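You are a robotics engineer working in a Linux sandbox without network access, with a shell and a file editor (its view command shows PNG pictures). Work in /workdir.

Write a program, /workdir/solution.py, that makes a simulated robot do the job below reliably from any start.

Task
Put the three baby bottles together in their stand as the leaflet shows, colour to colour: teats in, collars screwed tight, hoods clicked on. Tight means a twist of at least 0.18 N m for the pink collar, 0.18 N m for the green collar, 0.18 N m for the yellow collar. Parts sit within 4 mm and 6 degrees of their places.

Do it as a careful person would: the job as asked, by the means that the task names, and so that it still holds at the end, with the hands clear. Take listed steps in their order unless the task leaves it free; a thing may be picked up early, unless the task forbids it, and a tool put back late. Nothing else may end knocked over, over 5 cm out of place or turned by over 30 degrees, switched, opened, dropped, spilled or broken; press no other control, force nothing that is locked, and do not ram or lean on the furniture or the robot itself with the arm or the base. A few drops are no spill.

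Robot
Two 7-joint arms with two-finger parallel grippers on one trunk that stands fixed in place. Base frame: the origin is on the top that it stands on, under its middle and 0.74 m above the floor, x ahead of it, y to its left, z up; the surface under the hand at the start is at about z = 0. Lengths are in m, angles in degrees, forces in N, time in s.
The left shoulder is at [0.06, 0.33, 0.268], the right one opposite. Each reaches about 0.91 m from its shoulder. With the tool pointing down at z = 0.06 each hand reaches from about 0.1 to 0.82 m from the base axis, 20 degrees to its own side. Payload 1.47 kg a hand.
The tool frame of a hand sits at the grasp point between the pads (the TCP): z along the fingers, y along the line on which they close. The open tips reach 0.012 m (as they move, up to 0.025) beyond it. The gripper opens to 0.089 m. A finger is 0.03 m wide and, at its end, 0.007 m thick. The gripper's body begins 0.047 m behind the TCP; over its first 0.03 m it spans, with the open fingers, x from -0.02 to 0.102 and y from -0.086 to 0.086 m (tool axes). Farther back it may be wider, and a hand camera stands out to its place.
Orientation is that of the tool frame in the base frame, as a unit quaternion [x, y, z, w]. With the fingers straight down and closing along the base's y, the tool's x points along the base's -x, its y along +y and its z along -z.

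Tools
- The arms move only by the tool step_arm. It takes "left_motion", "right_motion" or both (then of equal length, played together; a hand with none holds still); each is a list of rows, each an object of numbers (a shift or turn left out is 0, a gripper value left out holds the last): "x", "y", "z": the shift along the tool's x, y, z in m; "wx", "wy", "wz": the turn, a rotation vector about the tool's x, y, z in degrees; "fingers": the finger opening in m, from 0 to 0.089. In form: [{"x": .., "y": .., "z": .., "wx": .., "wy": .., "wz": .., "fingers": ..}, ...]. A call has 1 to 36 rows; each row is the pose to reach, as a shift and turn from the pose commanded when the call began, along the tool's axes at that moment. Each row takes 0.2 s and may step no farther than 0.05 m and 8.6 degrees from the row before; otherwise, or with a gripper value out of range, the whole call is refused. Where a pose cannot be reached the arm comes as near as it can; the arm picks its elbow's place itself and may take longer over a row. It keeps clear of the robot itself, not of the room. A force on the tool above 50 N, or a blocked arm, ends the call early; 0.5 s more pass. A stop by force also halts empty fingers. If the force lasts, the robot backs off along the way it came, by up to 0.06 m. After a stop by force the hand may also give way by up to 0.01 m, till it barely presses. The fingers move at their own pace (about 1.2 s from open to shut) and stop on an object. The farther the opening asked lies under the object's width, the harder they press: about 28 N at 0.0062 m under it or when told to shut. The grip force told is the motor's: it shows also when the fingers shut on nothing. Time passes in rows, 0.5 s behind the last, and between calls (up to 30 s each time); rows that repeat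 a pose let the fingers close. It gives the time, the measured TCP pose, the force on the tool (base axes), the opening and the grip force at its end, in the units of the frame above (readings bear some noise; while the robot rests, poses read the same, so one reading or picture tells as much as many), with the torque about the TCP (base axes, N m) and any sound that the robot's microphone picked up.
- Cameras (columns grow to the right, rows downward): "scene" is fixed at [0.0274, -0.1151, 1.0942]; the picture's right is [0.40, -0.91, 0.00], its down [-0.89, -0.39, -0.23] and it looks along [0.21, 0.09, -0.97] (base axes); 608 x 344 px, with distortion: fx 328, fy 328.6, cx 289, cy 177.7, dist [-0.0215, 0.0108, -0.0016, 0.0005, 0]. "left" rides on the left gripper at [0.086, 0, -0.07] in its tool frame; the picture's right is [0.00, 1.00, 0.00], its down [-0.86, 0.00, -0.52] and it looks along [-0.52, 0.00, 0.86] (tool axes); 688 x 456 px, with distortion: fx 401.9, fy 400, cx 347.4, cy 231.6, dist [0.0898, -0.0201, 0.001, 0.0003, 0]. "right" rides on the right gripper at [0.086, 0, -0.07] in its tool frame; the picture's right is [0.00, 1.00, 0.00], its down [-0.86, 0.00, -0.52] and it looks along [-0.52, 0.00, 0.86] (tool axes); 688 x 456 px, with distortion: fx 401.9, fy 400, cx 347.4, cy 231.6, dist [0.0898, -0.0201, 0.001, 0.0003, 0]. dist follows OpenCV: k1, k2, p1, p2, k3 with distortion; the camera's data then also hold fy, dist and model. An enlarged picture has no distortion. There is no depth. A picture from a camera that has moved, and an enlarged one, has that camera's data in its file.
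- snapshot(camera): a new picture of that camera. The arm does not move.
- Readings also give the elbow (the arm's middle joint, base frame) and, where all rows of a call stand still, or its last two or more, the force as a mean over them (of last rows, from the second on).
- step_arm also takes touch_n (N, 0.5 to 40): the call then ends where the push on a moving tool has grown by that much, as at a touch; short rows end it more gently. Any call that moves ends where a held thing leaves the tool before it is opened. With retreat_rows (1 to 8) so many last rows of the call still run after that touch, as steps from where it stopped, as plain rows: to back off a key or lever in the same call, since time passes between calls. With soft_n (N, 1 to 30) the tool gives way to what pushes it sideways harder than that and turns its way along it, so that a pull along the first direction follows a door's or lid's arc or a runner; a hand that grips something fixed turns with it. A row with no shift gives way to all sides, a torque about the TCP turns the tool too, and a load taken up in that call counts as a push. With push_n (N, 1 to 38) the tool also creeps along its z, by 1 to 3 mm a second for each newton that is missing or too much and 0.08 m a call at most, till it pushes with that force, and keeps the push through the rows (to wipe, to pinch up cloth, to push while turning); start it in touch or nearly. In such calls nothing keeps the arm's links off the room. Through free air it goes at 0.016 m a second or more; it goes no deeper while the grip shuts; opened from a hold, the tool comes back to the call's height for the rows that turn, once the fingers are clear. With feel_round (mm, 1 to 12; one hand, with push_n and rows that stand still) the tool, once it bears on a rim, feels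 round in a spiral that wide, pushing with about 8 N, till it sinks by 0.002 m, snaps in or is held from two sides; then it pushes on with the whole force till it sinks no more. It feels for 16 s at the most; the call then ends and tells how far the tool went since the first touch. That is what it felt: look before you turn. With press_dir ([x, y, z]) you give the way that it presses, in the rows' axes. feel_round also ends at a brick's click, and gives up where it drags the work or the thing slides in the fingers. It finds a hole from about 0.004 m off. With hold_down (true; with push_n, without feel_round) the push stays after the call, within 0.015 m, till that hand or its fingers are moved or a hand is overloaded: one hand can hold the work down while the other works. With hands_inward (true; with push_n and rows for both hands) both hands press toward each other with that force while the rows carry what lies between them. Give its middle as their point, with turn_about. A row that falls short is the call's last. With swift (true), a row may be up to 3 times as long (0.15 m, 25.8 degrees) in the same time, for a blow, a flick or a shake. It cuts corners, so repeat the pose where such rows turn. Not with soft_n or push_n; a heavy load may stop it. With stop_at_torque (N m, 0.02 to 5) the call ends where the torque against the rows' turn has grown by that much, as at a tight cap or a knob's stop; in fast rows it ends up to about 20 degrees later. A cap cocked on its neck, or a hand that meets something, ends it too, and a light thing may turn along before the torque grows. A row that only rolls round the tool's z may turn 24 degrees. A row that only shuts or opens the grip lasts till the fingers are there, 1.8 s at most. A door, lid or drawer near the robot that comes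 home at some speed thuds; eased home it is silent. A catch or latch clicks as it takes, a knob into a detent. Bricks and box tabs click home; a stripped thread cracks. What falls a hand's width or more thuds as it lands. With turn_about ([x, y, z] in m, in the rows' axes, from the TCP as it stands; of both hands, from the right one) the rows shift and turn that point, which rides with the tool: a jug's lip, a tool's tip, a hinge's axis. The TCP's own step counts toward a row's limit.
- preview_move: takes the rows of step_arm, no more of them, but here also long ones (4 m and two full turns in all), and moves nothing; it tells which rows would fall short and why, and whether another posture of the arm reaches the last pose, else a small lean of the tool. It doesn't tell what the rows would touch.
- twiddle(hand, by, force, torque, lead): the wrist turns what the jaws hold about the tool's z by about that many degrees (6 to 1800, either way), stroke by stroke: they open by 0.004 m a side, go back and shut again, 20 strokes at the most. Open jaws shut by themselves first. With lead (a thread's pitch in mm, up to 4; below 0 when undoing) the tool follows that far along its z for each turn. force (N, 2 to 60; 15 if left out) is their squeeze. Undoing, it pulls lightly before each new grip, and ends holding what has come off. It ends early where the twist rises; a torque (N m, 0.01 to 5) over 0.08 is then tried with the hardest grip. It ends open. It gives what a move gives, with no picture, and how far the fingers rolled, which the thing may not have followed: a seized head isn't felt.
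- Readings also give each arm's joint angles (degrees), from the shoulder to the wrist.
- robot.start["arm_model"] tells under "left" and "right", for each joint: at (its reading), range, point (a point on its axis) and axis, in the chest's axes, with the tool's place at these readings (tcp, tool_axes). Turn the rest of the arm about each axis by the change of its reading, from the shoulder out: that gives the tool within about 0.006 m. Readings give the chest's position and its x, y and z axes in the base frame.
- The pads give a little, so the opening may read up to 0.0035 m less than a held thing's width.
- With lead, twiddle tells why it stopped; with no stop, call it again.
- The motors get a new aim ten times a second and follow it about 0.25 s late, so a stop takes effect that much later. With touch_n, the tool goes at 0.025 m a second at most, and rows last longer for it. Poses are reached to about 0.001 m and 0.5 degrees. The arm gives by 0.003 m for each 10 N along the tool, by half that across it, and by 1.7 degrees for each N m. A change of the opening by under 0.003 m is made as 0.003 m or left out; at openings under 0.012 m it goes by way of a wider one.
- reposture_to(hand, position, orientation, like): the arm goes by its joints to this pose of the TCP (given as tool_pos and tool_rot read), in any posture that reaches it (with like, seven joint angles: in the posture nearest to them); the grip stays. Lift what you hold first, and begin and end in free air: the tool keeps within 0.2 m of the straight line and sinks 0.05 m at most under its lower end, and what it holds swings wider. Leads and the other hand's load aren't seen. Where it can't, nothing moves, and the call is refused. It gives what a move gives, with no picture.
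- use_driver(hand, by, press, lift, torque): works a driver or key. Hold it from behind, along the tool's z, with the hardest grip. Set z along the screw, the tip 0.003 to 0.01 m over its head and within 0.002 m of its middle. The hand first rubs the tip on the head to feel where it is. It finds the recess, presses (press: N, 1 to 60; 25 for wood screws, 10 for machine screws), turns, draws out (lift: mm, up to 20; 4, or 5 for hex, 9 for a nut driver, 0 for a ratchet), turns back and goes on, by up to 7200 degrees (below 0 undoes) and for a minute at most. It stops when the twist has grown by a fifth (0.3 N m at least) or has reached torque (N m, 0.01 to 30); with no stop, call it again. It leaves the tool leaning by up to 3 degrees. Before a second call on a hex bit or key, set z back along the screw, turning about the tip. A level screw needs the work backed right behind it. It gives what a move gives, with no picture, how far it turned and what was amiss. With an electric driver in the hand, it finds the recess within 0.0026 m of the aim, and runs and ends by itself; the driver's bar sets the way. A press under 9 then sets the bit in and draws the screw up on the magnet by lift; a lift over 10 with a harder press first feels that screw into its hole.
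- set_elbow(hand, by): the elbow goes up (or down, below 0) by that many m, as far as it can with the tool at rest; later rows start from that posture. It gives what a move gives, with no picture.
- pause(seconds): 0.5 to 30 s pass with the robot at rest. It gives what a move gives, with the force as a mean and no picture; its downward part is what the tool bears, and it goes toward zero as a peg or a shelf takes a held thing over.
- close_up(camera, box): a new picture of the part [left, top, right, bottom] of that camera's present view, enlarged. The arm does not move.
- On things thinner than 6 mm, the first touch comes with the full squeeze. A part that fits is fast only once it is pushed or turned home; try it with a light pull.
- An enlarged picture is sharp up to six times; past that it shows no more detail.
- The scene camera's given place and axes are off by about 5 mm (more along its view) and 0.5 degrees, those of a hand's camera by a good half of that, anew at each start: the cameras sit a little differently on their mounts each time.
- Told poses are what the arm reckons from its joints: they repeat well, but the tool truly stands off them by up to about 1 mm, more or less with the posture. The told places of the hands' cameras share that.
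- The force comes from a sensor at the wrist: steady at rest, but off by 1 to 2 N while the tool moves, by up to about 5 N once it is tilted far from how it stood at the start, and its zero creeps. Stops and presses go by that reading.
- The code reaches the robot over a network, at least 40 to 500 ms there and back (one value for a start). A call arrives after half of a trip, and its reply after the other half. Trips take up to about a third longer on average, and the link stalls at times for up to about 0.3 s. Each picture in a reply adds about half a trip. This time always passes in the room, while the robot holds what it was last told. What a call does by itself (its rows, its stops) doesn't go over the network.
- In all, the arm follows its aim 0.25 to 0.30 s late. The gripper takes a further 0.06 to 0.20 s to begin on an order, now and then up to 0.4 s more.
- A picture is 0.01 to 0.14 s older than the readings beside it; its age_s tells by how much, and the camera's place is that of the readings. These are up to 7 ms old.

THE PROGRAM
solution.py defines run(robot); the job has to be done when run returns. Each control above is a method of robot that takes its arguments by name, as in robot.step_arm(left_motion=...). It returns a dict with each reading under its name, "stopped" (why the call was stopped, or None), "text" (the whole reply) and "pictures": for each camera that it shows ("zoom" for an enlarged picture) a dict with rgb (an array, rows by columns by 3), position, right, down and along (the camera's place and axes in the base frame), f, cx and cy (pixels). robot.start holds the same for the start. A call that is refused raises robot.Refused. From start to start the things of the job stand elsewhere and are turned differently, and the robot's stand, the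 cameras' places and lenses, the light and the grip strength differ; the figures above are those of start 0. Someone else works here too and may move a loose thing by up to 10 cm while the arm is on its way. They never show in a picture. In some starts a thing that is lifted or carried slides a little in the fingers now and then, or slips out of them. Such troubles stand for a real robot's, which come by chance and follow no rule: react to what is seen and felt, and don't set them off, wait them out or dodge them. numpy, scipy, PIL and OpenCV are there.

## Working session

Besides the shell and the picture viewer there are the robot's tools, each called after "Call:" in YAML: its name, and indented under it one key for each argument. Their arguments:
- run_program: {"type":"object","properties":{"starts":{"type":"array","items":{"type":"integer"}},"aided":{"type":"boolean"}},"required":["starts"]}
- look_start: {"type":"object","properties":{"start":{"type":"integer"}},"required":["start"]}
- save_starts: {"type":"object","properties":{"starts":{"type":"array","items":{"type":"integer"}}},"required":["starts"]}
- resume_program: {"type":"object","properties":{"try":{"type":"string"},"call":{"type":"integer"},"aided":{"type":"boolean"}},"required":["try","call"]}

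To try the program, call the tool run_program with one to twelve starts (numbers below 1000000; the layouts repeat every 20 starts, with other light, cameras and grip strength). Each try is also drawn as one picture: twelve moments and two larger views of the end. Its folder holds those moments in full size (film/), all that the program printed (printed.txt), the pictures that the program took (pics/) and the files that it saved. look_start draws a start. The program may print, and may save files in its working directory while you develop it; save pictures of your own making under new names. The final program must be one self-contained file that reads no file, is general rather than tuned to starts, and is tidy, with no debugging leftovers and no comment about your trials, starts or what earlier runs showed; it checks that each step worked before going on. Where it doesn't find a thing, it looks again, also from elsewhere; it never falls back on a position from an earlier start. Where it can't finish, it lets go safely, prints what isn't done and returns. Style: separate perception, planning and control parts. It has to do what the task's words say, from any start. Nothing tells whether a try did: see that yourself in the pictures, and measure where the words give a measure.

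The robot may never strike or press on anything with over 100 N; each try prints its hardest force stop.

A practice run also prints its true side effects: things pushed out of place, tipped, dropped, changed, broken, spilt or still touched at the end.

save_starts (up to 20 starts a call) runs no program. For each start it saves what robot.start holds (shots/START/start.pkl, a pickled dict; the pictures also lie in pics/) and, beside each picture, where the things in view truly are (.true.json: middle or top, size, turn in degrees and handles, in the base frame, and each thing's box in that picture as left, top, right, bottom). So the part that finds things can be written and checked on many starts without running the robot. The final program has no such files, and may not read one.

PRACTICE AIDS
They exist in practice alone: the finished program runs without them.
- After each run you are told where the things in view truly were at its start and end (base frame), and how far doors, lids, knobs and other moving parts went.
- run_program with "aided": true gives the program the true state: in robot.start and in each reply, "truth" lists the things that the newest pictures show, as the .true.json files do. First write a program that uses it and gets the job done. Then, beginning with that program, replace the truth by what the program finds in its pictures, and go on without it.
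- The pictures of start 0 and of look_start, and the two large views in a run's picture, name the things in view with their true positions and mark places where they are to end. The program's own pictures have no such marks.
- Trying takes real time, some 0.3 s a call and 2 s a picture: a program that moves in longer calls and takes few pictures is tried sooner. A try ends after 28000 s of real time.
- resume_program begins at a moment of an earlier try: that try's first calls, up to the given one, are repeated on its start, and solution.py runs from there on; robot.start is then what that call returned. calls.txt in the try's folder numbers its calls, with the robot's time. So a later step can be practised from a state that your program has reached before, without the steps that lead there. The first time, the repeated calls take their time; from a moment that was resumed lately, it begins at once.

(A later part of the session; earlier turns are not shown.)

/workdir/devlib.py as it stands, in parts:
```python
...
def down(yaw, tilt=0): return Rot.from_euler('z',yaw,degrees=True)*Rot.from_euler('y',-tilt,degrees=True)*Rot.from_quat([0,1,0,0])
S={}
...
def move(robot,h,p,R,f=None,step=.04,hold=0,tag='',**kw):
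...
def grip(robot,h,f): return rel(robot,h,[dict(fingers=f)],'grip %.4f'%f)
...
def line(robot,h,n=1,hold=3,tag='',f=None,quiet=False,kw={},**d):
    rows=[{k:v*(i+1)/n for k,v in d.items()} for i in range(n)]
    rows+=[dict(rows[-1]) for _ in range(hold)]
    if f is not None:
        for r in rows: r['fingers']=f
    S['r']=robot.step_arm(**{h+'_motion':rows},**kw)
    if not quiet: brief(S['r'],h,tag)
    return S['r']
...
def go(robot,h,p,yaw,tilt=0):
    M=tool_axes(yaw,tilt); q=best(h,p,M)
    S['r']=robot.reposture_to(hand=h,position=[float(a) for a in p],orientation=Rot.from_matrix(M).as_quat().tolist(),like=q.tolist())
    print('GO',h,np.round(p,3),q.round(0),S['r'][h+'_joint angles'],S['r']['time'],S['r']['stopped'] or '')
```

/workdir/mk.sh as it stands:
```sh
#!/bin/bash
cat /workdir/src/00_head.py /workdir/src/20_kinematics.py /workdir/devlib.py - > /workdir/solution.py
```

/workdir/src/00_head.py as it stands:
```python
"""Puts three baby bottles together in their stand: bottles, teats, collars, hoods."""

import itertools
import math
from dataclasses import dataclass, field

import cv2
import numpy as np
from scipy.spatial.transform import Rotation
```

```bash
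cd /workdir; cut -c1-200 runs/005_start0/calls.txt; tail -n 60 runs/009_start0/printed.txt | cut -c1-220
```

```text
1 3.0 s reposture_to
2 6.3 s reposture_to
3 8.8 s step_arm
4 12.4 s step_arm
5 15.8 s step_arm
6 17.1 s pause
7 19.0 s step_arm
8 21.4 s step_arm
9 22.6 s pause
10 24.6 s step_arm
11 26.8 s step_arm
12 28.0 s pause
13 30.0 s step_arm
14 32.2 s step_arm
15 33.5 s pause
16 35.3 s step_arm
17 37.5 s step_arm
18 37.7 s snapshot
19 39.5 s step_arm
20 41.8 s step_arm
21 42.9 s step_arm
22 43.2 s snapshot
23 46.1 s step_arm
24 46.4 s snapshot
25 48.3 s step_arm
26 49.9 s step_arm
27 51.5 s step_arm
28 52.9 s step_arm
29 53.1 s snapshot
30 54.9 s step_arm
31 56.6 s step_arm
32 56.9 s snapshot
33 59.1 s step_arm
34 59.4 s snapshot
35 61.1 s step_arm
36 61.4 s snapshot
37 63.9 s step_arm
38 65.7 s step_arm
39 65.9 s snapshot
40 68.3 s step_arm
41 69.7 s step_arm
42 71.0 s step_arm
43 71.3 s snapshot
44 73.9 s step_arm
45 75.9 s step_arm
46 77.8 s step_arm
47 78.0 s snapshot
48 80.3 s step_arm
49 82.1 s step_arm
50 82.3 s snapshot
51 86.0 s step_arm
52 86.3 s snapshot
53 87.6 s step_arm
54 91.1 s step_arm
55 91.4 s snapshot
up [0.3837, 0.0481, 0.1281] yaw 173.9 F [0.3, 0.3, 3.2] T [-0.07, 0.03, -0.01] 0.0492 bottle [0.384, 0.049] y-84 t0 z0.008 | collar [0.384, 0.049] y114 t0 z0.109  
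REL grip 0.0600 t 176.4 r [0.3836, 0.048, 0.1269] yaw 173.9 F [-0.2, 0.1, -0.1] T [-0.02, -0.02, -0.01] o 0.0604 0.1  
back [0.3833, 0.048, 0.1309] yaw -6.0 F [0.3, 0.7, 0.2] T [-0.12, 0.05, 0.0] 0.0604 bottle [0.384, 0.049] y-84 t0 z0.008 | collar [0.384, 0.049] y114 t0 z0.109  
REL grip 0.0000 t 181.8 r [0.3834, 0.048, 0.131] yaw -6.0 F [0.1, 0.7, 0.3] T [-0.12, 0.03, -0.01] o 0.0492 27.1  
press [0.3839, 0.049, 0.1309] yaw -6.0 F [-0.9, -1.7, 10.4] T [-0.25, 0.13, -0.01] 0.0492 bottle [0.384, 0.049] y-84 t0 z0.008 | collar [0.384, 0.05] y114 t0 z0.109  
turn [0.3841, 0.0493, 0.1307] yaw -26.0 F [-0.9, -1.1, 10.4] T [-0.2, 0.08, -0.01] 0.0492 bottle [0.385, 0.05] y-85 t0 z0.008 | collar [0.385, 0.05] y94 t0 z0.109  
turn [0.3841, 0.0495, 0.1305] yaw -45.9 F [-1.2, -1.4, 10.4] T [-0.12, 0.12, 0.0] 0.0492 bottle [0.385, 0.05] y-87 t0 z0.008 | collar [0.385, 0.05] y74 t0 z0.108  
turn [0.3841, 0.0493, 0.1301] yaw -66.0 F [-0.2, -0.3, 9.3] T [-0.1, 0.17, 0.0] 0.0492 bottle [0.385, 0.05] y-93 t0 z0.008 | collar [0.385, 0.05] y54 t0 z0.108  
turn [0.3847, 0.0497, 0.1299] yaw -85.8 F [-1.2, -0.9, 10.1] T [-0.18, 0.07, 0.0] 0.0492 bottle [0.385, 0.05] y-107 t0 z0.008 | collar [0.385, 0.05] y34 t0 z0.108  
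turn [0.3847, 0.0493, 0.1291] yaw -106.1 F [-0.1, 0.4, 6.6] T [-0.09, -0.05, 0.0] 0.0492 bottle [0.385, 0.05] y-111 t0 z0.007 | collar [0.385, 0.05] y14 t0 z0.108  
turn [0.3846, 0.0492, 0.1289] yaw -126.0 F [0.5, 0.1, 6.9] T [-0.17, -0.18, -0.01] 0.0492 bottle [0.384, 0.05] y-116 t0 z0.007 | collar [0.385, 0.05] y-6 t0 z0.108  
turn [0.3849, 0.0486, 0.1289] yaw -145.8 F [0.9, 0.1, 6.9] T [-0.34, -0.11, -0.01] 0.0492 bottle [0.385, 0.05] y-124 t0 z0.007 | collar [0.385, 0.049] y-26 t0 z0.107  
turn [0.3846, 0.0489, 0.1287] yaw -165.9 F [1.3, 0.5, 5.4] T [-0.16, -0.13, 0.01] 0.0492 bottle [0.384, 0.05] y-131 t0 z0.007 | collar [0.385, 0.05] y-46 t0 z0.107  
turn [0.385, 0.0481, 0.1287] yaw 174.0 F [1.0, -0.8, 8.1] T [-0.41, 0.05, 0.0] 0.0492 bottle [0.385, 0.049] y-150 t0 z0.007 | collar [0.385, 0.049] y-66 t0 z0.107  
turn [0.385, 0.0486, 0.1285] yaw 153.9 F [0.2, -1.8, 9.0] T [-0.43, 0.12, -0.01] 0.0492 bottle [0.385, 0.05] y-170 t0 z0.007 | collar [0.385, 0.05] y-86 t0 z0.107  
turn [0.3849, 0.0485, 0.1285] yaw 134.2 F [-0.9, -2.0, 9.7] T [-0.42, 0.24, 0.0] 0.0492 bottle [0.385, 0.05] y170 t0 z0.007 | collar [0.385, 0.05] y-106 t0 z0.107  
turn [0.3846, 0.0488, 0.1284] yaw 114.1 F [-0.7, -1.5, 8.5] T [-0.14, 0.13, 0.0] 0.0492 bottle [0.384, 0.05] y150 t0 z0.007 | collar [0.384, 0.05] y-126 t0 z0.107  
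up [0.3837, 0.0484, 0.129] yaw 114.1 F [0.8, 0.4, 1.9] T [-0.04, -0.04, -0.01] 0.0492 bottle [0.384, 0.05] y150 t0 z0.008 | collar [0.384, 0.05] y-126 t0 z0.108  
REL grip 0.0600 t 207.8 r [0.3833, 0.0484, 0.1287] yaw 114.1 F [0.4, 0.3, -0.2] T [-0.04, 0.07, -0.01] o 0.0595 0.1  
back [0.3836, 0.048, 0.1378] yaw -46.1 F [0.1, 0.1, 0.2] T [-0.01, 0.03, -0.01] 0.0595 bottle [0.384, 0.05] y150 t0 z0.008 | collar [0.384, 0.05] y-126 t0 z0.109  
REL grip 0.0460 t 213.1 r [0.3836, 0.048, 0.1379] yaw -46.1 F [0.1, 0.0, 0.5] T [-0.01, 0.03, -0.01] o 0.0508 15.7  
touch [0.3837, 0.0482, 0.1377] yaw -46.1 F [0.3, 0.1, 0.5] T [-0.07, 0.07, -0.01] 0.0508 bottle [0.384, 0.05] y150 t0 z0.008 | collar [0.384, 0.05] y-126 t0 z0.109 stopped in row 3 (right hand): the force on the tool cha
REL grip 0.0000 t 215.8 r [0.3838, 0.0483, 0.1378] yaw -46.1 F [0.2, 0.2, 0.5] T [-0.06, 0.04, -0.01] o 0.0508 27.7  
press [0.3847, 0.0493, 0.136] yaw -46.1 F [-0.9, -3.4, 14.1] T [-0.17, 0.15, 0.03] 0.0508 bottle [0.384, 0.05] y150 t1 z0.007 | collar [0.384, 0.051] y-126 t1 z0.107  
press [0.385, 0.0493, 0.1317] yaw -45.9 F [-1.5, -3.8, 16.8] T [-0.17, 0.12, 0.04] 0.0508 bottle [0.385, 0.05] y149 t1 z0.007 | collar [0.385, 0.05] y-127 t1 z0.107  
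turn [0.3844, 0.0489, 0.1307] yaw -53.7 F [-1.6, -1.8, 13.0] T [-0.14, 0.11, 0.03] 0.0508 bottle [0.384, 0.05] y141 t0 z0.007 | collar [0.385, 0.05] y-134 t0 z0.107  
turn [0.3843, 0.0491, 0.1302] yaw -62.0 F [-2.3, -2.2, 12.5] T [-0.03, 0.11, 0.03] 0.0508 bottle [0.384, 0.05] y133 t0 z0.008 | collar [0.385, 0.051] y-143 t0 z0.107  
turn [0.3847, 0.0493, 0.1301] yaw -69.6 F [-1.4, -1.8, 11.3] T [-0.06, 0.04, 0.03] 0.0508 bottle [0.385, 0.05] y125 t0 z0.007 | collar [0.385, 0.05] y-151 t0 z0.107  
turn [0.3845, 0.0493, 0.1299] yaw -77.9 F [-1.6, -1.4, 12.5] T [-0.12, 0.13, 0.01] 0.0508 bottle [0.385, 0.05] y117 t0 z0.007 | collar [0.385, 0.05] y-159 t0 z0.107  
turn [0.3846, 0.0496, 0.1297] yaw -85.5 F [-0.8, -0.9, 11.0] T [-0.01, 0.07, 0.01] 0.0508 bottle [0.385, 0.05] y109 t0 z0.007 | collar [0.385, 0.051] y-166 t0 z0.107  
turn [0.3844, 0.0493, 0.1291] yaw -94.0 F [-1.5, -1.5, 10.8] T [-0.12, 0.13, 0.02] 0.0508 bottle [0.384, 0.05] y101 t0 z0.007 | collar [0.385, 0.05] y-175 t0 z0.107  
turn [0.3848, 0.0495, 0.129] yaw -102.0 F [-1.1, -1.2, 10.6] T [-0.1, 0.09, 0.0] 0.0508 bottle [0.385, 0.05] y93 t0 z0.007 | collar [0.385, 0.05] y177 t0 z0.107  
turn [0.3847, 0.0493, 0.1289] yaw -109.7 F [-1.0, -0.1, 9.3] T [-0.07, 0.01, 0.0] 0.0508 bottle [0.385, 0.05] y85 t0 z0.007 | collar [0.385, 0.05] y169 t0 z0.107  
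turn [0.3847, 0.0494, 0.1288] yaw -117.9 F [-0.8, -0.8, 8.8] T [-0.04, 0.18, 0.01] 0.0508 bottle [0.385, 0.05] y77 t0 z0.007 | collar [0.385, 0.05] y161 t0 z0.107  
turn [0.3843, 0.0493, 0.1284] yaw -125.9 F [0.1, 0.5, 7.2] T [0.01, -0.03, -0.01] 0.0508 bottle [0.385, 0.05] y69 t0 z0.007 | collar [0.385, 0.05] y153 t0 z0.107  
```

View /workdir/start0/pics/000_scene.png

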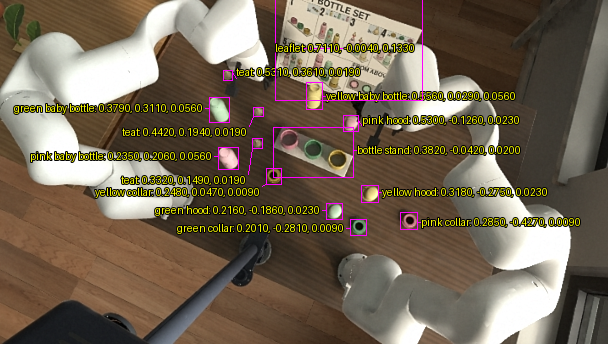

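```bash
cd /workdir; python3 -c "
import json
t=json.load(open('shots/0/pics/000_scene.true.json'))
print(type(t))
for x in (t if isinstance(t,list) else t['things']): print(x)
"; ls shots/0/pics; tail -n 30 solution.py
```

```text
<class 'dict'>
{'name': 'bottle stand', 'centre': [0.382, -0.042, 0.02], 'size': [0.27, 0.084, 0.04], 'yaw': -91.0, 'tilt': 0, 'foot_top_z': [0.0, 0.04], 'box': [273, 127, 353, 177]}
{'name': 'pink baby bottle', 'centre': [0.235, 0.206, 0.056], 'size': [0.052, 0.052, 0.112], 'yaw': -88.0, 'tilt': 0, 'foot_top_z': [0.0, 0.112], 'box': [218, 147, 238, 169]}
{'name': 'teat', 'centre': [0.531, 0.361, 0.019], 'size': [0.034, 0.034, 0.038], 'yaw': 77.0, 'tilt': 0, 'foot_top_z': [0.0, 0.038], 'box': [223, 70, 232, 80]}
{'name': 'green baby bottle', 'centre': [0.379, 0.311, 0.056], 'size': [0.052, 0.052, 0.112], 'yaw': -175.0, 'tilt': 0, 'foot_top_z': [0.0, 0.112], 'box': [209, 97, 229, 122]}
{'name': 'teat', 'centre': [0.442, 0.194, 0.019], 'size': [0.034, 0.034, 0.038], 'yaw': -152.0, 'tilt': 0, 'foot_top_z': [0.0, 0.038], 'box': [253, 107, 263, 116]}
{'name': 'yellow baby bottle', 'centre': [0.556, 0.029, 0.056], 'size': [0.052, 0.052, 0.112], 'yaw': 120.0, 'tilt': 0, 'foot_top_z': [0.0, 0.112], 'box': [306, 82, 322, 109]}
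{'name': 'teat', 'centre': [0.332, 0.149, 0.019], 'size': [0.034, 0.034, 0.038], 'yaw': 33.0, 'tilt': 0, 'foot_top_z': [0.0, 0.038], 'box': [252, 138, 262, 148]}
{'name': 'pink collar', 'centre': [0.285, -0.427, 0.009], 'size': [0.049, 0.049, 0.017], 'yaw': -132.0, 'tilt': 0, 'foot_top_z': [0.0, 0.017], 'box': [400, 212, 417, 229]}
{'name': 'pink hood', 'centre': [0.53, -0.126, 0.023], 'size': [0.048, 0.048, 0.045], 'yaw': 146.0, 'tilt': 0, 'foot_top_z': [0.0, 0.045], 'box': [343, 115, 358, 131]}
{'name': 'green collar', 'centre': [0.201, -0.281, 0.009], 'size': [0.049, 0.049, 0.017], 'yaw': -172.0, 'tilt': 0, 'foot_top_z': [0.0, 0.017], 'box': [350, 219, 366, 235]}
{'name': 'green hood', 'centre': [0.216, -0.186, 0.023], 'size': [0.048, 0.048, 0.045], 'yaw': -163.0, 'tilt': 0, 'foot_top_z': [0.0, 0.045], 'box': [326, 203, 342, 219]}
{'name': 'yellow collar', 'centre': [0.248, 0.047, 0.009], 'size': [0.049, 0.049, 0.017], 'yaw': 124.0, 'tilt': 0, 'foot_top_z': [0.0, 0.017], 'box': [266, 168, 281, 184]}
{'name': 'yellow hood', 'centre': [0.318, -0.275, 0.023], 'size': [0.048, 0.048, 0.045], 'yaw': 10.0, 'tilt': 0, 'foot_top_z': [0.0, 0.045], 'box': [361, 185, 378, 202]}
{'name': 'leaflet', 'centre': [0.711, -0.004, 0.133], 'size': [0.42, 0.193, 0.265], 'yaw': -89.0, 'tilt': 0, 'foot_top_z': [0.0, 0.265], 'box': [275, -6, 422, 100]}
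000_left.json
000_left.png
000_left.true.json
000_right.json
000_right.png
000_right.true.json
000_scene.json
000_scene.png
000_scene.true.json
    for t in r['truth']:
        if t['name'] in names and t['foot_top_z'][0]>.002: out.append('%s %s y%d t%d z%s'%(t['name'][-6:],t['centre'][:2],t['yaw'],t['tilt'],t['foot_top_z'][0]))
    return ' | '.join(out)
def short(r,h,tag=''):
    R=Rot.from_quat(r[h+'_tool_rot']).as_matrix()
    snd=[ (k,v) for k,v in r.items() if 'sound' in k or 'heard' in k or 'microphone' in k]
    print(tag,r[h+'_tool_pos'],'yaw %.1f'%np.degrees(np.arctan2(-R[1,0],-R[0,0])),'F',r[h+'_contact_force'],'T',r[h+'_ft_torque'],r[h+'_opening'],one(r,'pink baby bottle','pink collar','pink hood'),(r['stopped'] or '')[:90],snd or '')
KIN={h:Kinematics(MODEL[h],np.array([0,0,.268])) for h in MODEL}
def best(h,p,M):
    K=KIN[h]; Q=K.solve(np.array(p,float),M,1.); L=K.links(Q)
    e=(L[:,3]@np.r_[K.elbow,1])[:,2]
    return Q[np.argmax(e-.001*abs(Q[:,2])-.001*np.maximum(0,abs(Q[:,0])-90))]
def go(robot,h,p,yaw,tilt=0):
    M=tool_axes(yaw,tilt); q=best(h,p,M)
    S['r']=robot.reposture_to(hand=h,position=[float(a) for a in p],orientation=Rot.from_matrix(M).as_quat().tolist(),like=q.tolist())
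    print('GO',h,np.round(p,3),q.round(0),S['r'][h+'_joint angles'],S['r']['time'],S['r']['stopped'] or '')
def run(robot):
    h='right'
    S['r']=robot.pause(seconds=.5)
    def L(tag,h='right',**k):
        r=line(robot,h,quiet=True,**k)
        R=Rot.from_quat(r[h+'_tool_rot']).as_matrix()
        T={t['name']:t for t in r['truth']}
        print(tag,'yaw %.1f'%np.degrees(np.arctan2(-R[1,0],-R[0,0])),'Fz',r['right_contact_force'][2],'T',r['right_ft_torque'][2],r['left_ft_torque'][2],r['right_opening'],T['pink baby bottle']['yaw'],T['pink collar']['yaw'],r['stopped'] or '',r['text'].split('1.0]]')[-1].strip())
    robot.snapshot(camera='right')
    for k in range(10): L('un',wz=-.4,hold=2)
    L('un',wz=-20,n=3)
    L('re',wz=18,n=3)
    for k in range(16): L('re',wz=.5,hold=2)
    for k in range(8): L('un',wz=-.5,hold=2)
```

```bash
cd /workdir; cat runs/005_start0/printed.txt | cut -c1-230 | tail -n 75; ls runs/005_start0 runs/009_start0; sed -n 1,400p runs/009_start0/calls.txt | tr '\n' ';' | cut -c1-3000
```

```text
MOVE  [0.48  0.28  0.035] t 30.0 left [0.4794, 0.2799, 0.0346] [0.966, -0.259, -0.001, 0.0] F [0.0, 0.2, -0.1] T [-0.02, 0.01, 0.0] open 0.0 22.8 J [12.0, 12.1, -5.0, 138.9, 2.1, 29.1, -24.7] STOP None {}
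REL  t 32.2 left [0.4803, 0.28, 0.0244] [0.966, -0.259, -0.001, 0.0] F [0.0, 0.0, -0.1] T [0.0, 0.0, 0.0] open 0.0 23.0 J [11.8, 13.9, -4.8, 138.8, 2.4, 27.4, -25.0] STOP stopped in row 7 (left hand): the force on the tool changed
TIP 0.0 0.024258639865002145 0.0244
pause t 33.5 left [0.4803, 0.28, 0.0244] [0.966, -0.259, -0.001, 0.0] F [0.1, 0.1, 0.1] T [-0.03, 0.02, 0.0] open 0.0 22.8 J [11.8, 13.9, -4.8, 138.8, 2.4, 27.4, -25.0] STOP None {}
MOVE  [0.48 0.28 0.2 ] t 35.3 left [0.478, 0.2802, 0.2002] [0.966, -0.257, 0.005, -0.001] F [-0.2, 0.2, -0.2] T [-0.04, -0.02, 0.01] open 0.0888 0.1 J [11.9, -7.7, -4.9, 130.3, -0.8, 56.9, -22.4] STOP None {}
MOVE  [0.235 0.206 0.2  ] t 37.5 left [0.2352, 0.206, 0.2002] [0.966, -0.257, -0.002, -0.001] F [-0.1, 0.1, 0.3] T [-0.02, -0.03, 0.01] open 0.0888 0.0 J [23.6, -55.6, 10.1, 162.7, 8.6, 73.1, -3.0] STOP None {}
MOVE  [0.235 0.206 0.08 ] t 39.5 left [0.2352, 0.2056, 0.0814] [0.965, -0.261, -0.003, -0.001] F [0.1, 0.0, -0.2] T [0.01, 0.01, -0.01] open 0.0888 0.1 J [25.8, -41.3, 13.6, 177.1, 12.8, 44.5, -3.5] STOP None {}
REL grip 0.0000 t 41.8 left [0.235, 0.2055, 0.0816] [0.965, -0.261, -0.002, 0.0] F [0.1, 0.2, 0.6] T [0.01, 0.04, 0.01] open 0.0499 24.8 J [25.9, -41.6, 13.7, 177.2, 12.9, 44.5, -3.4] STOP None {}
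MOVE  [0.235 0.206 0.16 ] t 42.9 left [0.2344, 0.2066, 0.1584] [0.966, -0.257, 0.0, 0.002] F [-0.2, -0.1, -0.7] T [0.01, -0.03, 0.0] open 0.0499 25.1 J [24.4, -54.3, 10.8, 169.1, 10.0, 65.1, -3.2] STOP None {}
MOVE  [0.3836 0.048  0.16  ] t 46.1 left [0.3841, 0.0475, 0.1609] [0.996, -0.088, -0.001, -0.002] F [-0.3, 0.1, -0.6] T [-0.02, -0.05, 0.01] open 0.0499 24.8 J [15.2, -2.8, 25.7, 131.5, 1.4, 51.3, 29.9] STOP None {}
MOVE  [0.3836 0.048  0.125 ] t 48.3 left [0.3839, 0.0477, 0.1251] [0.996, -0.088, 0.001, 0.002] F [-0.1, 0.1, -0.6] T [-0.02, -0.02, 0.0] open 0.0499 24.4 J [15.2, 0.9, 25.8, 134.4, -0.4, 44.5, 31.2] STOP None {}
REL  t 49.9 left [0.3835, 0.0472, 0.1156] [0.996, -0.088, 0.002, 0.002] F [0.0, -0.3, -0.6] T [0.03, 0.0, 0.01] open 0.0499 25.0 J [15.3, 2.0, 25.8, 135.0, -1.1, 42.9, 31.8] STOP stopped in row 4 (left hand): the force on the tool
time: 49.9
left_tool_pos: [0.3835, 0.0472, 0.1156]
left_tool_rot: [0.996, -0.088, 0.002, 0.002]
left_contact_force: [0.0, -0.3, -0.6]
left_ft_torque: [0.03, 0.0, 0.01]
left_opening: 0.0499
left_finger_force: 25.0
left_joint angles: [15.3, 2.0, 25.8, 135.0, -1.1, 42.9, 31.8]
left_elbow: [0.11, 0.2929, 0.5588]
right_tool_pos: [0.3604, -0.4501, 0.3]
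right_tool_rot: [0.966, 0.26, 0.001, -0.001]
right_contact_force: [0.5, 0.3, -0.1]
right_ft_torque: [-0.05, 0.09, 0.0]
right_opening: 0.0888
right_finger_force: 0.1
right_joint angles: [-21.7, -30.5, -0.2, 133.3, 0.0, 77.2, -52.0]
right_elbow: [-0.036, -0.2921, 0.5472]
left joints allow a turn about the tool's z of: [200.0, -140.0]
chest position: [0.0001, 0.0, 0.268]
chest axes: [[1.0, 0.0, 0.0], [0.0, 1.0, 0.0], [0.0, 0.0, 1.0]]
stopped in row 4 (left hand): the force on the tool changed by as much as was asked; the commanded pose now lies on the row's line, as far along as the tool got
   TRUE {'name': 'bottle stand', 'centre': [0.382, -0.042, 0.02], 'size': [0.27, 0.084, 0.04], 'yaw': -91.0, 'tilt': 0, 'foot_top_z': [0.0, 0.04]}
   TRUE {'name': 'pink baby bottle', 'centre': [0.384, 0.047, 0.09], 'size': [0.052, 0.052, 0.112], 'yaw': -68.0, 'tilt': 0, 'foot_top_z': [0.034, 0.146]}
   TRUE {'name': 'pink collar', 'centre': [0.285, -0.427, 0.009], 'size': [0.049, 0.049, 0.017], 'yaw': -132.0, 'tilt': 0, 'foot_top_z': [0.0, 0.017]}
   TRUE {'name': 'pink hood', 'centre': [0.53, -0.126, 0.023], 'size': [0.048, 0.048, 0.045], 'yaw': 146.0, 'tilt': 0, 'foot_top_z': [0.0, 0.045]}
REL grip 0.0750 t 51.5 left [0.3835, 0.0472, 0.1155] [0.996, -0.088, 0.002, 0.002] F [0.1, 0.0, -0.3] T [-0.01, 0.01, 0.0] open 0.0748 0.0 J [15.3, 2.1, 25.8, 135.0, -1.2, 42.9, 31.8] STOP None {}
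MOVE  [0.3836 0.048  0.2   ] t 52.9 left [0.3842, 0.0485, 0.2003] [0.996, -0.088, 0.002, -0.001] F [-0.1, -0.3, -0.6] T [0.06, -0.03, 0.0] open 0.0748 0.1 J [15.2, -6.6, 25.1, 128.3, 3.1, 57.6, 28.4] STOP None {}
   TRUE {'name': 'bottle stand', 'centre': [0.382, -0.042, 0.02], 'size': [0.27, 0.084, 0.04], 'yaw': -91.0, 'tilt': 0, 'foot_top_z': [0.0, 0.04]}
   TRUE {'name': 'pink baby bottle', 'centre': [0.384, 0.047, 0.064], 'size': [0.052, 0.052, 0.112], 'yaw': -69.0, 'tilt': 0, 'foot_top_z': [0.008, 0.12]}
   TRUE {'name': 'pink collar', 'centre': [0.285, -0.427, 0.009], 'size': [0.049, 0.049, 0.017], 'yaw': -132.0, 'tilt': 0, 'foot_top_z': [0.0, 0.017]}
   TRUE {'name': 'pink hood', 'centre': [0.53, -0.126, 0.023], 'size': [0.048, 0.048, 0.045], 'yaw': 146.0, 'tilt': 0, 'foot_top_z': [0.0, 0.045]}
MOVE  [0.442 0.194 0.2  ] t 54.9 left [0.441, 0.1944, 0.1995] [0.996, -0.087, -0.003, 0.002] F [0.0, -0.2, -0.3] T [0.04, -0.01, 0.01] open 0.0499 0.0 J [6.6, -10.6, 12.3, 132.9, 3.0, 57.8, 7.1] STOP None {}
MOVE  [0.442 0.194 0.033] t 56.6 left [0.4425, 0.1935, 0.0326] [0.996, -0.087, -0.001, -0.002] F [-0.3, -0.1, 0.2] T [0.0, -0.05, 0.0] open 0.0499 0.0 J [7.1, 10.5, 12.1, 142.1, -5.0, 27.9, 13.4] STOP None {}
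REL grip 0.0220 t 59.1 left [0.4423, 0.1936, 0.0326] [0.996, -0.086, 0.0, -0.001] F [-0.2, 0.0, 0.2] T [0.0, -0.04, 0.01] open 0.0228 4.1 J [7.1, 10.4, 12.1, 142.3, -4.9, 27.6, 13.4] STOP None {}
MOVE  [0.442 0.194 0.18 ] t 61.1 left [0.4414, 0.1946, 0.1796] [0.996, -0.086, 0.001, -0.001] F [-0.2, 0.1, -0.9] T [-0.01, -0.02, 0.0] open 0.0228 3.8 J [6.5, -9.2, 12.8, 135.1, 2.4, 53.8, 7.8] STOP None {}
   TRUE {'name': 'teat', 'centre': [0.531, 0.361, 0.019], 'size': [0.034, 0.034, 0.038], 'yaw': 77.0, 'tilt': 0, 'foot_top_z': [0.0, 0.038]}
   TRUE {'name': 'teat', 'centre': [0.442, 0.194, 0.167], 'size': [0.034, 0.034, 0.038], 'yaw': -153.0, 'tilt': 1, 'foot_top_z': [0.148, 0.186]}
   TRUE {'name': 'teat', 'centre': [0.332, 0.149, 0.019], 'size': [0.034, 0.034, 0.038], 'yaw': 33.0, 'tilt': 0, 'foot_top_z': [0.0, 0.038]}
MOVE  [0.3836 0.048  0.18  ] t 63.9 left [0.3839, 0.0479, 0.1808] [0.996, -0.086, 0.0, -0.001] F [-0.1, 0.2, 0.0] T [-0.03, -0.03, -0.01] open 0.0228 3.4 J [15.6, -4.8, 25.1, 130.0, 2.4, 54.5, 29.3] STOP None {}
MOVE  [0.3836 0.048  0.16  ] t 65.7 left [0.3841, 0.0476, 0.1607] [0.996, -0.091, 0.001, 0.002] F [0.0, -0.1, -0.1] T [0.01, 0.0, 0.01] open 0.0228 3.8 J [15.6, -3.1, 25.2, 131.9, 1.9, 50.7, 29.2] STOP None {}
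REL  t 68.3 left [0.3836, 0.0479, 0.1482] [0.996, -0.091, 0.001, 0.002] F [0.0, 0.1, -0.1] T [-0.03, 0.0, 0.0] open 0.0228 3.6 J [15.6, -1.8, 25.3, 132.9, 1.2, 48.6, 29.7] STOP stopped in row 8 (left hand): the force on the tool c
REL grip 0.0500 t 69.7 left [0.3837, 0.0479, 0.1482] [0.996, -0.091, 0.001, 0.002] F [-0.1, 0.1, -0.1] T [-0.02, -0.01, 0.0] open 0.0496 0.1 J [15.6, -1.8, 25.3, 132.9, 1.2, 48.6, 29.7] STOP None {}
MOVE  [0.3836 0.048  0.22  ] t 71.0 left [0.3836, 0.0484, 0.2208] [0.996, -0.086, 0.001, 0.0] F [0.1, 0.6, 0.1] T [-0.05, 0.02, 0.01] open 0.0496 0.0 J [15.6, -8.0, 24.4, 126.1, 3.7, 61.1, 28.1] STOP None {}
   TRUE {'name': 'pink baby bottle', 'centre': [0.384, 0.047, 0.064], 'size': [0.052, 0.052, 0.112], 'yaw': -69.0, 'tilt': 0, 'foot_top_z': [0.008, 0.12]}
   TRUE {'name': 'teat', 'centre': [0.531, 0.361, 0.019], 'size': [0.034, 0.034, 0.038], 'yaw': 77.0, 'tilt': 0, 'foot_top_z': [0.0, 0.038]}
   TRUE {'name': 'teat', 'centre': [0.383, 0.048, 0.135], 'size': [0.034, 0.034, 0.038], 'yaw': -153.0, 'tilt': 0, 'foot_top_z': [0.116, 0.154]}
   TRUE {'name': 'teat', 'centre': [0.332, 0.149, 0.019], 'size': [0.034, 0.034, 0.038], 'yaw': 33.0, 'tilt': 0, 'foot_top_z': [0.0, 0.038]}
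   TRUE {'name': 'pink collar', 'centre': [0.285, -0.427, 0.009], 'size': [0.049, 0.049, 0.017], 'yaw': -132.0, 'tilt': 0, 'foot_top_z': [0.0, 0.017]}
   TRUE {'name': 'pink hood', 'centre': [0.53, -0.126, 0.023], 'size': [0.048, 0.048, 0.045], 'yaw': 146.0, 'tilt': 0, 'foot_top_z': [0.0, 0.045]}
MOVE  [0.4  0.35 0.28] t 73.9 left [0.3993, 0.3495, 0.28] [0.996, -0.086, 0.0, -0.001] F [0.0, -0.1, -0.3] T [0.01, -0.02, 0.0] open 0.0496 0.0 J [1.6, -27.1, -4.0, 134.0, -2.0, 73.0, -11.3] STOP None {}
MOVE  [ 0.285 -0.427  0.2  ] t 75.9 right [0.2843, -0.4272, 0.2002] [0.996, -0.088, 0.001, 0.001] F [0.6, -0.2, 0.3] T [0.03, 0.09, 0.0] open 0.0701 0.2 J [-30.1, -47.1, 6.0, 159.4, 4.7, 67.6, -17.7] STOP None {}
MOVE  [ 0.285  -0.427   0.0245] t 77.8 right [0.2845, -0.4262, 0.0249] [0.996, -0.086, -0.002, 0.0] F [-0.1, 0.0, -0.1] T [0.0, 0.0, 0.0] open 0.0701 0.0 J [-29.3, -15.1, 8.0, 174.2, 5.6, 21.1, -17.0] STOP None {}
REL grip 0.0000 t 80.3 right [0.2848, -0.4265, 0.0248] [0.996, -0.086, -0.002, 0.0] F [0.0, 0.3, 0.4] T [-0.04, 0.02, 0.0] open 0.0496 27.1 J [-29.4, -14.9, 8.0, 174.0, 5.6, 21.1, -16.9] STOP None {}
MOVE  [ 0.285 -0.427  0.2  ] t 82.1 right [0.2854, -0.4275, 0.1994] [0.996, -0.086, -0.002, -0.001] F [0.9, 0.2, 0.2] T [-0.03, 0.13, -0.01] open 0.0496 27.3 J [-30.2, -46.4, 6.1, 159.1, 4.8, 67.5, -18.0] STOP None {}
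MOVE  [0.3836 0.048  0.2   ] t 86.0 right [0.3842, 0.0481, 0.2001] [0.907, 0.421, 0.003, 0.004] F [0.3, 0.1, -0.2] T [-0.01, 0.05, -0.01] open 0.0496 26.9 J [-1.6, 11.3, 54.2, 113.3, -11.0, 60.4, 7.8] STOP None {}
MOVE  [0.3836 0.048  0.16  ] t 87.6 right [0.3827, 0.0482, 0.1598] [0.906, 0.424, -0.001, -0.002] F [0.3, 0.2, -0.2] T [-0.02, 0.05, 0.0] open 0.0496 26.9 J [-1.9, 15.8, 54.6, 116.7, -15.5, 55.0, 10.5] STOP None {}
REL  t 91.1 right [0.3841, 0.0485, 0.1378] [0.906, 0.424, 0.0, -0.001] F [0.1, -0.5, 0.9] T [0.01, -0.01, 0.0] open 0.0496 27.3 J [-0.1, 18.3, 52.6, 117.9, -18.3, 52.2, 12.4] STOP stopped in row 14 (right hand): the force on the t
   TRUE {'name': 'pink baby bottle', 'centre': [0.384, 0.049, 0.064], 'size': [0.052, 0.052, 0.112], 'yaw': -69.0, 'tilt': 0, 'foot_top_z': [0.008, 0.12]}
   TRUE {'name': 'teat', 'centre': [0.531, 0.361, 0.019], 'size': [0.034, 0.034, 0.038], 'yaw': 77.0, 'tilt': 0, 'foot_top_z': [0.0, 0.038]}
   TRUE {'name': 'teat', 'centre': [0.384, 0.049, 0.135], 'size': [0.034, 0.034, 0.038], 'yaw': -151.0, 'tilt': 0, 'foot_top_z': [0.116, 0.154]}
   TRUE {'name': 'teat', 'centre': [0.332, 0.149, 0.019], 'size': [0.034, 0.034, 0.038], 'yaw': 33.0, 'tilt': 0, 'foot_top_z': [0.0, 0.038]}
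   TRUE {'name': 'pink collar', 'centre': [0.384, 0.049, 0.122], 'size': [0.049, 0.049, 0.017], 'yaw': -71.0, 'tilt': 0, 'foot_top_z': [0.113, 0.13]}
   TRUE {'name': 'pink hood', 'centre': [0.53, -0.126, 0.023], 'size': [0.048, 0.048, 0.045], 'yaw': 146.0, 'tilt': 0, 'foot_top_z': [0.0, 0.045]}
runs/005_start0:
calls.txt
film
film.png
pics
printed.txt
solution.py

runs/009_start0:
calls.txt
film
film.png
pics
printed.txt
solution.py
1 3.0 s reposture_to;2 6.3 s reposture_to;3 8.8 s step_arm;4 12.4 s step_arm;5 15.8 s step_arm;6 17.1 s pause;7 19.0 s step_arm;8 21.4 s step_arm;9 22.6 s pause;10 24.6 s step_arm;11 26.8 s step_arm;12 28.0 s pause;13 30.0 s step_arm;14 32.2 s step_arm;15 33.5 s pause;16 35.3 s step_arm;17 37.5 s step_arm;18 37.7 s snapshot;19 39.5 s step_arm;20 41.8 s step_arm;21 42.9 s step_arm;22 43.2 s snapshot;23 46.1 s step_arm;24 46.4 s snapshot;25 48.3 s step_arm;26 49.9 s step_arm;27 51.5 s step_arm;28 52.9 s step_arm;29 53.1 s snapshot;30 54.9 s step_arm;31 56.6 s step_arm;32 56.9 s snapshot;33 59.1 s step_arm;34 59.4 s snapshot;35 61.1 s step_arm;36 61.4 s snapshot;37 63.9 s step_arm;38 65.7 s step_arm;39 65.9 s snapshot;40 68.3 s step_arm;41 69.7 s step_arm;42 71.0 s step_arm;43 71.3 s snapshot;44 73.9 s step_arm;45 75.9 s step_arm;46 77.8 s step_arm;47 78.0 s snapshot;48 80.3 s step_arm;49 82.1 s step_arm;50 82.3 s snapshot;51 86.0 s step_arm;52 86.3 s snapshot;53 87.6 s step_arm;54 91.1 s step_arm;55 92.4 s pause;56 92.7 s snapshot;57 94.4 s step_arm;58 97.4 s step_arm;59 99.0 s step_arm;60 100.3 s step_arm;61 104.1 s step_arm;62 106.0 s step_arm;63 107.6 s step_arm;64 109.8 s step_arm;65 112.0 s step_arm;66 114.2 s step_arm;67 116.3 s step_arm;68 117.9 s step_arm;69 119.3 s step_arm;70 123.1 s step_arm;71 125.0 s step_arm;72 127.0 s step_arm;73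 128.9 s step_arm;74 130.7 s step_arm;75 132.5 s step_arm;76 134.3 s step_arm;77 136.1 s step_arm;78 137.9 s step_arm;79 139.7 s step_arm;80 141.4 s step_arm;81 143.2 s step_arm;82 145.0 s step_arm;83 146.8 s step_arm;84 148.6 s step_arm;85 150.3 s step_arm;86 152.1 s step_arm;87 153.9 s step_arm;88 155.7 s step_arm;89 157.5 s step_arm;90 159.3 s step_arm;91 161.0 s step_arm;92 162.8 s step_arm;93 164.6 s step_arm;94 166.4 s step_arm;95 168.2 s step_arm;96 169.9 s step_arm;97 171.7 s step_arm;98 173.0 s pause;99 173.2 s snapshot;100 175.0 s step_arm;101 176.4 s step_arm;102 179.8 s step_arm;103 181.8 s step_arm;104 183.4 s step_arm;105 185.2 s step_arm;106 187.0 s step_arm;107 188.8 s step_arm;108 190.6 s step_arm;109 192.3 s step_arm;110 194.1 s step_arm;111 195.9 s step_arm;112 197.7 s step_arm;113 199.5 s step_arm;114 201.2 s step_arm;115 203.0 s step_arm;116 204.8 s step_arm;117 206.4 s step_arm;118 207.8 s step_arm;119 211.2 s step_arm;120 213.1 s step_arm;121 213.3 s snapshot;122 214.8 s step_arm;123 215.8 s step_arm;124 216.1 s snapshot;125 218.2 s step_arm;126 220.2 s step_arm;127 222.0 s step_arm;128 223.8 s step_arm;129 225.5 s step_arm;130 227.3 s step_arm;131 229.1 s step_arm;132 230.9 s step_arm;133 232.7 s step_arm;134 234.4 s step_arm;135 236.2 s step_arm;136 238.0 s step_arm;
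```

```bash
cd /workdir; for r in 013 014; do awk '/^def run/,0' runs/${r}_start0/solution.py; done; cut -c1-220 runs/013_start0/printed.txt | head -40
```

```text
def run(robot):
    h='right'
    S['r']=robot.pause(seconds=.5)
    def L(tag,h='right',**k): r=line(robot,h,quiet=True,**k); short(r,h,tag); return r
    L('up',z=-.003); grip(robot,h,.06); L('back',z=-.1,n=4)
    go(robot,h,[.40,-.25,.25],-170)
    c=np.array([.3843,.0495,.075])
    go(robot,'left',[.33,.05,.26],180,-74)
    grip(robot,'left',.07)
    M=down(180,-74); z=M.as_matrix()[:,2]
    move(robot,'left',c-z*.065+[0,0,.1],M)
    move(robot,'left',c-z*.065,M)
    robot.snapshot(camera='left')
    move(robot,'left',c-z*.006,M,touch_n=8)
    grip(robot,'left',0)
    robot.snapshot(camera='left')
    go(robot,h,[c[0],c[1],.27],180)
    for yaw in (180,200,215,230,160,145,130):
        print(yaw,robot.preview_move(right_motion=[dict(wz=180-yaw),dict(wz=180-yaw,z=.138)])['text'])
    move(robot,h,[c[0],c[1],.27],down(200))
    robot.snapshot(camera=h)
    move(robot,h,[c[0],c[1],.132],down(200),touch_n=8)
    grip(robot,h,0)
    robot.snapshot(camera=h)
    for k in range(8):
        r=L('turn',wz=5,n=1); print('     L',r['left_contact_force'],r['left_ft_torque'])
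        if r['right_ft_torque'][2]>.3: break
    robot.snapshot(camera='left')
    robot.close_up(camera='scene',box=[220,90,380,200])
def run(robot):
    h='right'
    S['r']=robot.pause(seconds=.5)
    def L(tag,h='right',**k):
        r=line(robot,h,quiet=True,**k)
        R=Rot.from_quat(r[h+'_tool_rot']).as_matrix()
        T={t['name']:t for t in r['truth']}
        print(tag,'yaw %.1f'%np.degrees(np.arctan2(-R[1,0],-R[0,0])),'Fz',r['right_contact_force'][2],'T',r['right_ft_torque'][2],r['left_ft_torque'][2],r['right_opening'],T['pink baby bottle']['yaw'],T['pink collar']['yaw'],r['stopped'] or '',r['text'].split('1.0]]')[-1].strip())
    robot.snapshot(camera='right')
    for k in range(10): L('un',wz=-1.5,hold=2)
    L('un',wz=-20,n=3)
    L('re',wz=20,n=3)
    for k in range(10): L('re',wz=1.5,hold=2)
    for k in range(6): L('re',wz=4,hold=2)
    for k in range(10): L('un',wz=-3,hold=2)
up [0.3844, 0.0488, 0.1286] yaw -125.9 F [0.4, 1.0, 3.8] T [-0.01, 0.03, -0.01] 0.0508 bottle [0.385, 0.05] y69 t0 z0.008 | collar [0.385, 0.05] y153 t0 z0.108  
REL grip 0.0600 t 242.2 r [0.3837, 0.0483, 0.1267] yaw -125.9 F [0.2, 0.5, 0.0] T [-0.08, 0.05, -0.01] o 0.0595 0.0  
back [0.3838, 0.0475, 0.2264] yaw -125.9 F [0.4, 0.0, 0.1] T [-0.01, 0.07, -0.01] 0.0595 bottle [0.385, 0.05] y69 t0 z0.008 | collar [0.385, 0.05] y153 t0 z0.109  
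GO right [ 0.4  -0.25  0.25] [ 13. -24.   1. 137.   0.  67.   3.] [12.3, -24.6, 0.9, 137.1, 0.3, 67.3, 3.0] 246.5 
GO left [0.33 0.05 0.26] [ 68. -25.   9. 158. -85.  67. 131.] [66.3, -24.7, 10.9, 158.0, -84.0, 66.1, 131.0] 250.3 
REL grip 0.0700 t 251.7 l [0.3303, 0.0501, 0.26] yaw 179.8 F [-0.2, 0.1, -0.3] T [-0.05, 0.0, 0.02] o 0.0703 0.0  
MOVE  [0.3218 0.0495 0.1929] t 252.8 l [0.3219, 0.0492, 0.1931] yaw -179.6 F [-0.1, 0.0, -0.1] T [-0.06, 0.03, 0.03] o 0.0703 0.0  
MOVE  [0.3218 0.0495 0.0929] t 254.2 l [0.3218, 0.0493, 0.0933] yaw -179.4 F [0.2, -0.1, -0.3] T [-0.04, 0.03, 0.04] o 0.0703 0.1  
MOVE  [0.3785 0.0495 0.0767] t 257.8 l [0.3788, 0.05, 0.0756] yaw 178.6 F [-0.5, -0.2, -0.3] T [-0.04, -0.01, 0.05] o 0.0703 0.0  
REL grip 0.0000 t 260.3 l [0.3786, 0.0503, 0.0756] yaw 178.3 F [-0.2, -0.2, 0.2] T [-0.03, 0.05, 0.05] o 0.0512 27.2  
GO right [0.384 0.05  0.27 ] [ 57.   4.  -8. 105.   1.  71.  49.] [49.8, 4.1, -0.6, 105.2, 0.3, 70.7, 49.1] 263.3 
180 every row is in reach
200 every row is in reach
215 every row is in reach
230 every row is in reach
160 every row is in reach
145 every row is in reach
130 every row is in reach
MOVE  [0.3843 0.0495 0.27  ] t 267.3 r [0.3839, 0.0512, 0.2702] yaw -159.9 F [0.3, 0.1, -0.1] T [-0.03, 0.06, -0.02] o 0.0595 0.0  
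MOVE  [0.3843 0.0495 0.132 ] t 274.0 r [0.3844, 0.049, 0.1321] yaw -159.9 F [0.1, 0.5, -0.1] T [-0.07, 0.03, -0.02] o 0.0595 0.1  
REL grip 0.0000 t 276.1 r [0.3843, 0.0491, 0.1321] yaw -159.9 F [0.0, 0.5, -0.3] T [-0.11, 0.0, -0.06] o 0.0508 27.0  
turn [0.3847, 0.0492, 0.132] yaw -164.4 F [0.1, -0.3, 1.1] T [0.01, 0.11, 0.4] 0.0508 bottle [0.384, 0.05] y68 t0 z0.008 | collar [0.384, 0.05] y152 t0 z0.108  
     L [0.3, 0.4, -0.3] [-0.12, 0.04, -0.41]
```

```bash
cd /workdir; ./mk.sh <<'E'
def run(robot):
    h='right'
    S['r']=robot.pause(seconds=.5)
    def L(tag,h='right',say=True,**k):
        r=line(robot,h,quiet=True,**k)
        R=Rot.from_quat(r[h+'_tool_rot']).as_matrix()
        T={t['name']:t for t in r.get('truth',[])}
        b,c=T['pink baby bottle'],T['pink collar']
        if say: print(tag,'z',r['right_tool_pos'][2],'yaw %.1f'%np.degrees(np.arctan2(-R[1,0],-R[0,0])),'Fz',r['right_contact_force'][2],r['left_contact_force'][2],'T',r['right_ft_torque'][2],r['left_ft_torque'][2],r['right_opening'],b['yaw'],c['yaw'],c['foot_top_z'],c['tilt'],(r['stopped'] or '')[:50],r['text'].split('1.0]]')[-1].strip()[:80])
        return r
    grip(robot,h,.06); line(robot,h,z=-.1,n=4,quiet=True)
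    go(robot,h,[.40,-.25,.25],-170)
    c=np.array([.3843,.0488,.075])
    go(robot,'left',[.33,.05,.26],180,-74)
    grip(robot,'left',.07)
    M=down(180,-74); z=M.as_matrix()[:,2]
    move(robot,'left',c-z*.065+[0,0,.1],M)
    move(robot,'left',c-z*.065,M)
    move(robot,'left',c-z*.006,M,touch_n=8)
    grip(robot,'left',0)
    go(robot,h,[c[0],c[1],.27],205)
    robot.snapshot(camera=h)
    move(robot,h,[c[0],c[1],.1365],down(205),touch_n=8)
    robot.snapshot(camera=h)
    for k in range(20):
        line(robot,h,quiet=True,f=0.,hold=0)
        r=L('turn',wz=50,z=.0004,n=7,hold=2,kw=dict(stop_at_torque=.05))
        if r['stopped']: break
        line(robot,h,quiet=True,f=.058,hold=0)
        L('back',wz=-50,n=3,hold=0,say=False)
    for k in range(20):
        r=L('fine',wz=1,n=1,hold=2)
        if r['right_ft_torque'][2]>.3: break
    robot.snapshot(camera=h)
E
```

```text
(no output)
```

Call:
resume_program:
  try: "005_start0"
  call: 55
  aided: true

```text
start 0: the program ran to its end; ended at 241 s after 77 calls; force stops 0; side effects: feed bottle pink is still touched; feed collar pink is still touched; picture: runs/016_start0/film.png
truly, at the start (base frame, m): bottle stand middle [0.382, -0.042, 0.02], turned -91.0 degrees; pink baby bottle middle [0.235, 0.206, 0.056], turned -88.0 degrees; teat middle [0.531, 0.361, 0.019], turned 77.0 degrees; green baby bottle middle [0.379, 0.311, 0.056], turned -175.0 degrees; teat middle [0.442, 0.194, 0.019], turned -152.0 degrees; yellow baby bottle middle [0.556, 0.029, 0.056], turned 120.0 degrees; teat middle [0.332, 0.149, 0.019], turned 33.0 degrees; pink collar middle [0.285, -0.427, 0.009], turned -132.0 degrees; pink hood middle [0.53, -0.126, 0.023], turned 146.0 degrees; green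 collar middle [0.201, -0.281, 0.009], turned -172.0 degrees; green hood middle [0.216, -0.186, 0.023], turned -163.0 degrees; yellow collar middle [0.248, 0.047, 0.009], turned 124.0 degrees; yellow hood middle [0.318, -0.275, 0.023], turned 10.0 degrees; leaflet middle [0.711, -0.004, 0.133], turned -89.0 degrees
truly, at the end (base frame, m): bottle stand middle [0.382, -0.042, 0.02], turned -91.0 degrees; pink baby bottle middle [0.384, 0.049, 0.064], turned -68.0 degrees; teat middle [0.531, 0.361, 0.019], turned 77.0 degrees; green baby bottle middle [0.379, 0.311, 0.056], turned -175.0 degrees; teat middle [0.384, 0.049, 0.135], turned -152.0 degrees; yellow baby bottle middle [0.556, 0.029, 0.056], turned 120.0 degrees; teat middle [0.332, 0.149, 0.019], turned 33.0 degrees; pink collar middle [0.384, 0.048, 0.117], turned 87.0 degrees; pink hood middle [0.53, -0.126, 0.023], turned 146.0 degrees; green hood middle [0.216, -0.186, 0.023], turned -163.0 degrees; yellow collar middle [0.248, 0.047, 0.009], turned 124.0 degrees; yellow hood middle [0.318, -0.275, 0.023], turned 10.0 degrees; leaflet middle [0.711, -0.004, 0.133], turned -89.0 degrees
55.0 Fz 0.5 0.2 T 0.0 0.02 0.0504 -68.0 89.0 [0.112, 0.129] 0  
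turn z 0.1351 yaw 155.2 Fz 0.1 0.3 T 0.0 0.0 0.0499 -68.0 38.0 [0.111, 0.128] 0  
turn z 0.135 yaw 155.3 Fz 2.3 0.0 T 0.02 -0.05 0.0508 -68.0 -12.0 [0.111, 0.128] 0  
turn z 0.1341 yaw 155.2 Fz 0.0 0.3 T 0.0 -0.03 0.0504 -68.0 -62.0 [0.11, 0.127] 0  
turn z 0.1339 yaw 155.2 Fz -0.1 0.4 T -0.03 0.04 0.0496 -68.0 -112.0 [0.11, 0.127] 0  
turn z 0.1335 yaw 155.2 Fz 3.0 0.7 T 0.01 0.04 0.0508 -68.0 -162.0 [0.109, 0.126] 0  
turn z 0.1332 yaw 155.2 Fz 0.6 0.0 T 0.01 0.04 0.0504 -68.0 147.0 [0.109, 0.126] 0  
turn z 0.1329 yaw 165.3 Fz 0.8 0.7 T -0.03 0.05 0.0496 -68.0 107.0 [0.109, 0.126] 0 stopped in row 7 (right hand): the torque grew by  stopped in row 7 (right hand): the torque grew by the amount asked; the commande
fine z 0.1329 yaw 164.3 Fz -0.5 0.2 T 0.02 -0.01 0.0496 -68.0 106.0 [0.109, 0.126] 0  
fine z 0.1329 yaw 163.3 Fz 1.0 1.2 T -0.02 0.05 0.0496 -68.0 105.0 [0.109, 0.126] 0  
fine z 0.1329 yaw 162.3 Fz -0.1 0.5 T 0.02 0.02 0.0496 -68.0 104.0 [0.109, 0.126] 0  
fine z 0.1329 yaw 161.4 Fz -0.2 0.4 T 0.03 -0.01 0.0496 -68.0 103.0 [0.109, 0.126] 0  
fine z 0.1329 yaw 160.3 Fz -0.3 0.1 T -0.04 0.05 0.0496 -68.0 102.0 [0.109, 0.126] 0  
fine z 0.1329 yaw 159.3 Fz 0.1 0.4 T -0.05 0.05 0.0496 -68.0 101.0 [0.109, 0.126] 0  
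fine z 0.1329 yaw 158.4 Fz 0.0 0.4 T 0.05 -0.03 0.0496 -68.0 100.0 [0.109, 0.126] 0  
fine z 0.1328 yaw 157.4 Fz 0.3 0.4 T -0.06 0.06 0.0496 -68.0 99.0 [0.109, 0.126] 0  
fine z 0.1328 yaw 156.5 Fz 0.3 0.6 T 0.03 -0.01 0.0496 -68.0 98.0 [0.109, 0.126] 0  
fine z 0.1328 yaw 155.6 Fz 1.0 0.4 T -0.01 0.03 0.0496 -68.0 97.0 [0.109, 0.126] 0  
fine z 0.1328 yaw 154.5 Fz 1.2 0.4 T 0.04 -0.03 0.0496 -68.0 96.0 [0.109, 0.126] 0  
fine z 0.1328 yaw 153.7 Fz 0.1 0.4 T -0.01 0.0 0.0496 -68.0 95.0 [0.109, 0.126] 0  
fine z 0.1329 yaw 152.7 Fz -0.2 0.6 T 0.15 -0.1 0.0496 -68.0 94.0 [0.109, 0.126] 0  
fine z 0.1328 yaw 151.8 Fz 0.1 0.4 T 0.11 -0.1 0.0496 -68.0 93.0 [0.109, 0.126] 0  
fine z 0.1327 yaw 150.2 Fz -0.3 0.3 T 0.04 0.02 0.0496 -68.0 92.0 [0.108, 0.125] 0  
fine z 0.1326 yaw 149.4 Fz 1.2 -0.1 T -0.07 0.13 0.0496 -68.0 91.0 [0.108, 0.125] 0  
fine z 0.1327 yaw 148.4 Fz 0.0 0.6 T 0.02 0.03 0.0496 -68.0 90.0 [0.108, 0.125] 0  
fine z 0.1326 yaw 147.5 Fz 1.7 -0.1 T -0.08 0.12 0.0496 -68.0 89.0 [0.108, 0.125] 0  
fine z 0.1327 yaw 146.4 Fz 0.2 -0.1 T 0.05 -0.03 0.0496 -68.0 88.0 [0.109, 0.126] 0  
fine z 0.1327 yaw 145.4 Fz 1.5 -0.2 T -0.08 0.13 0.0496 -68.0 87.0 [0.108, 0.126] 0
```

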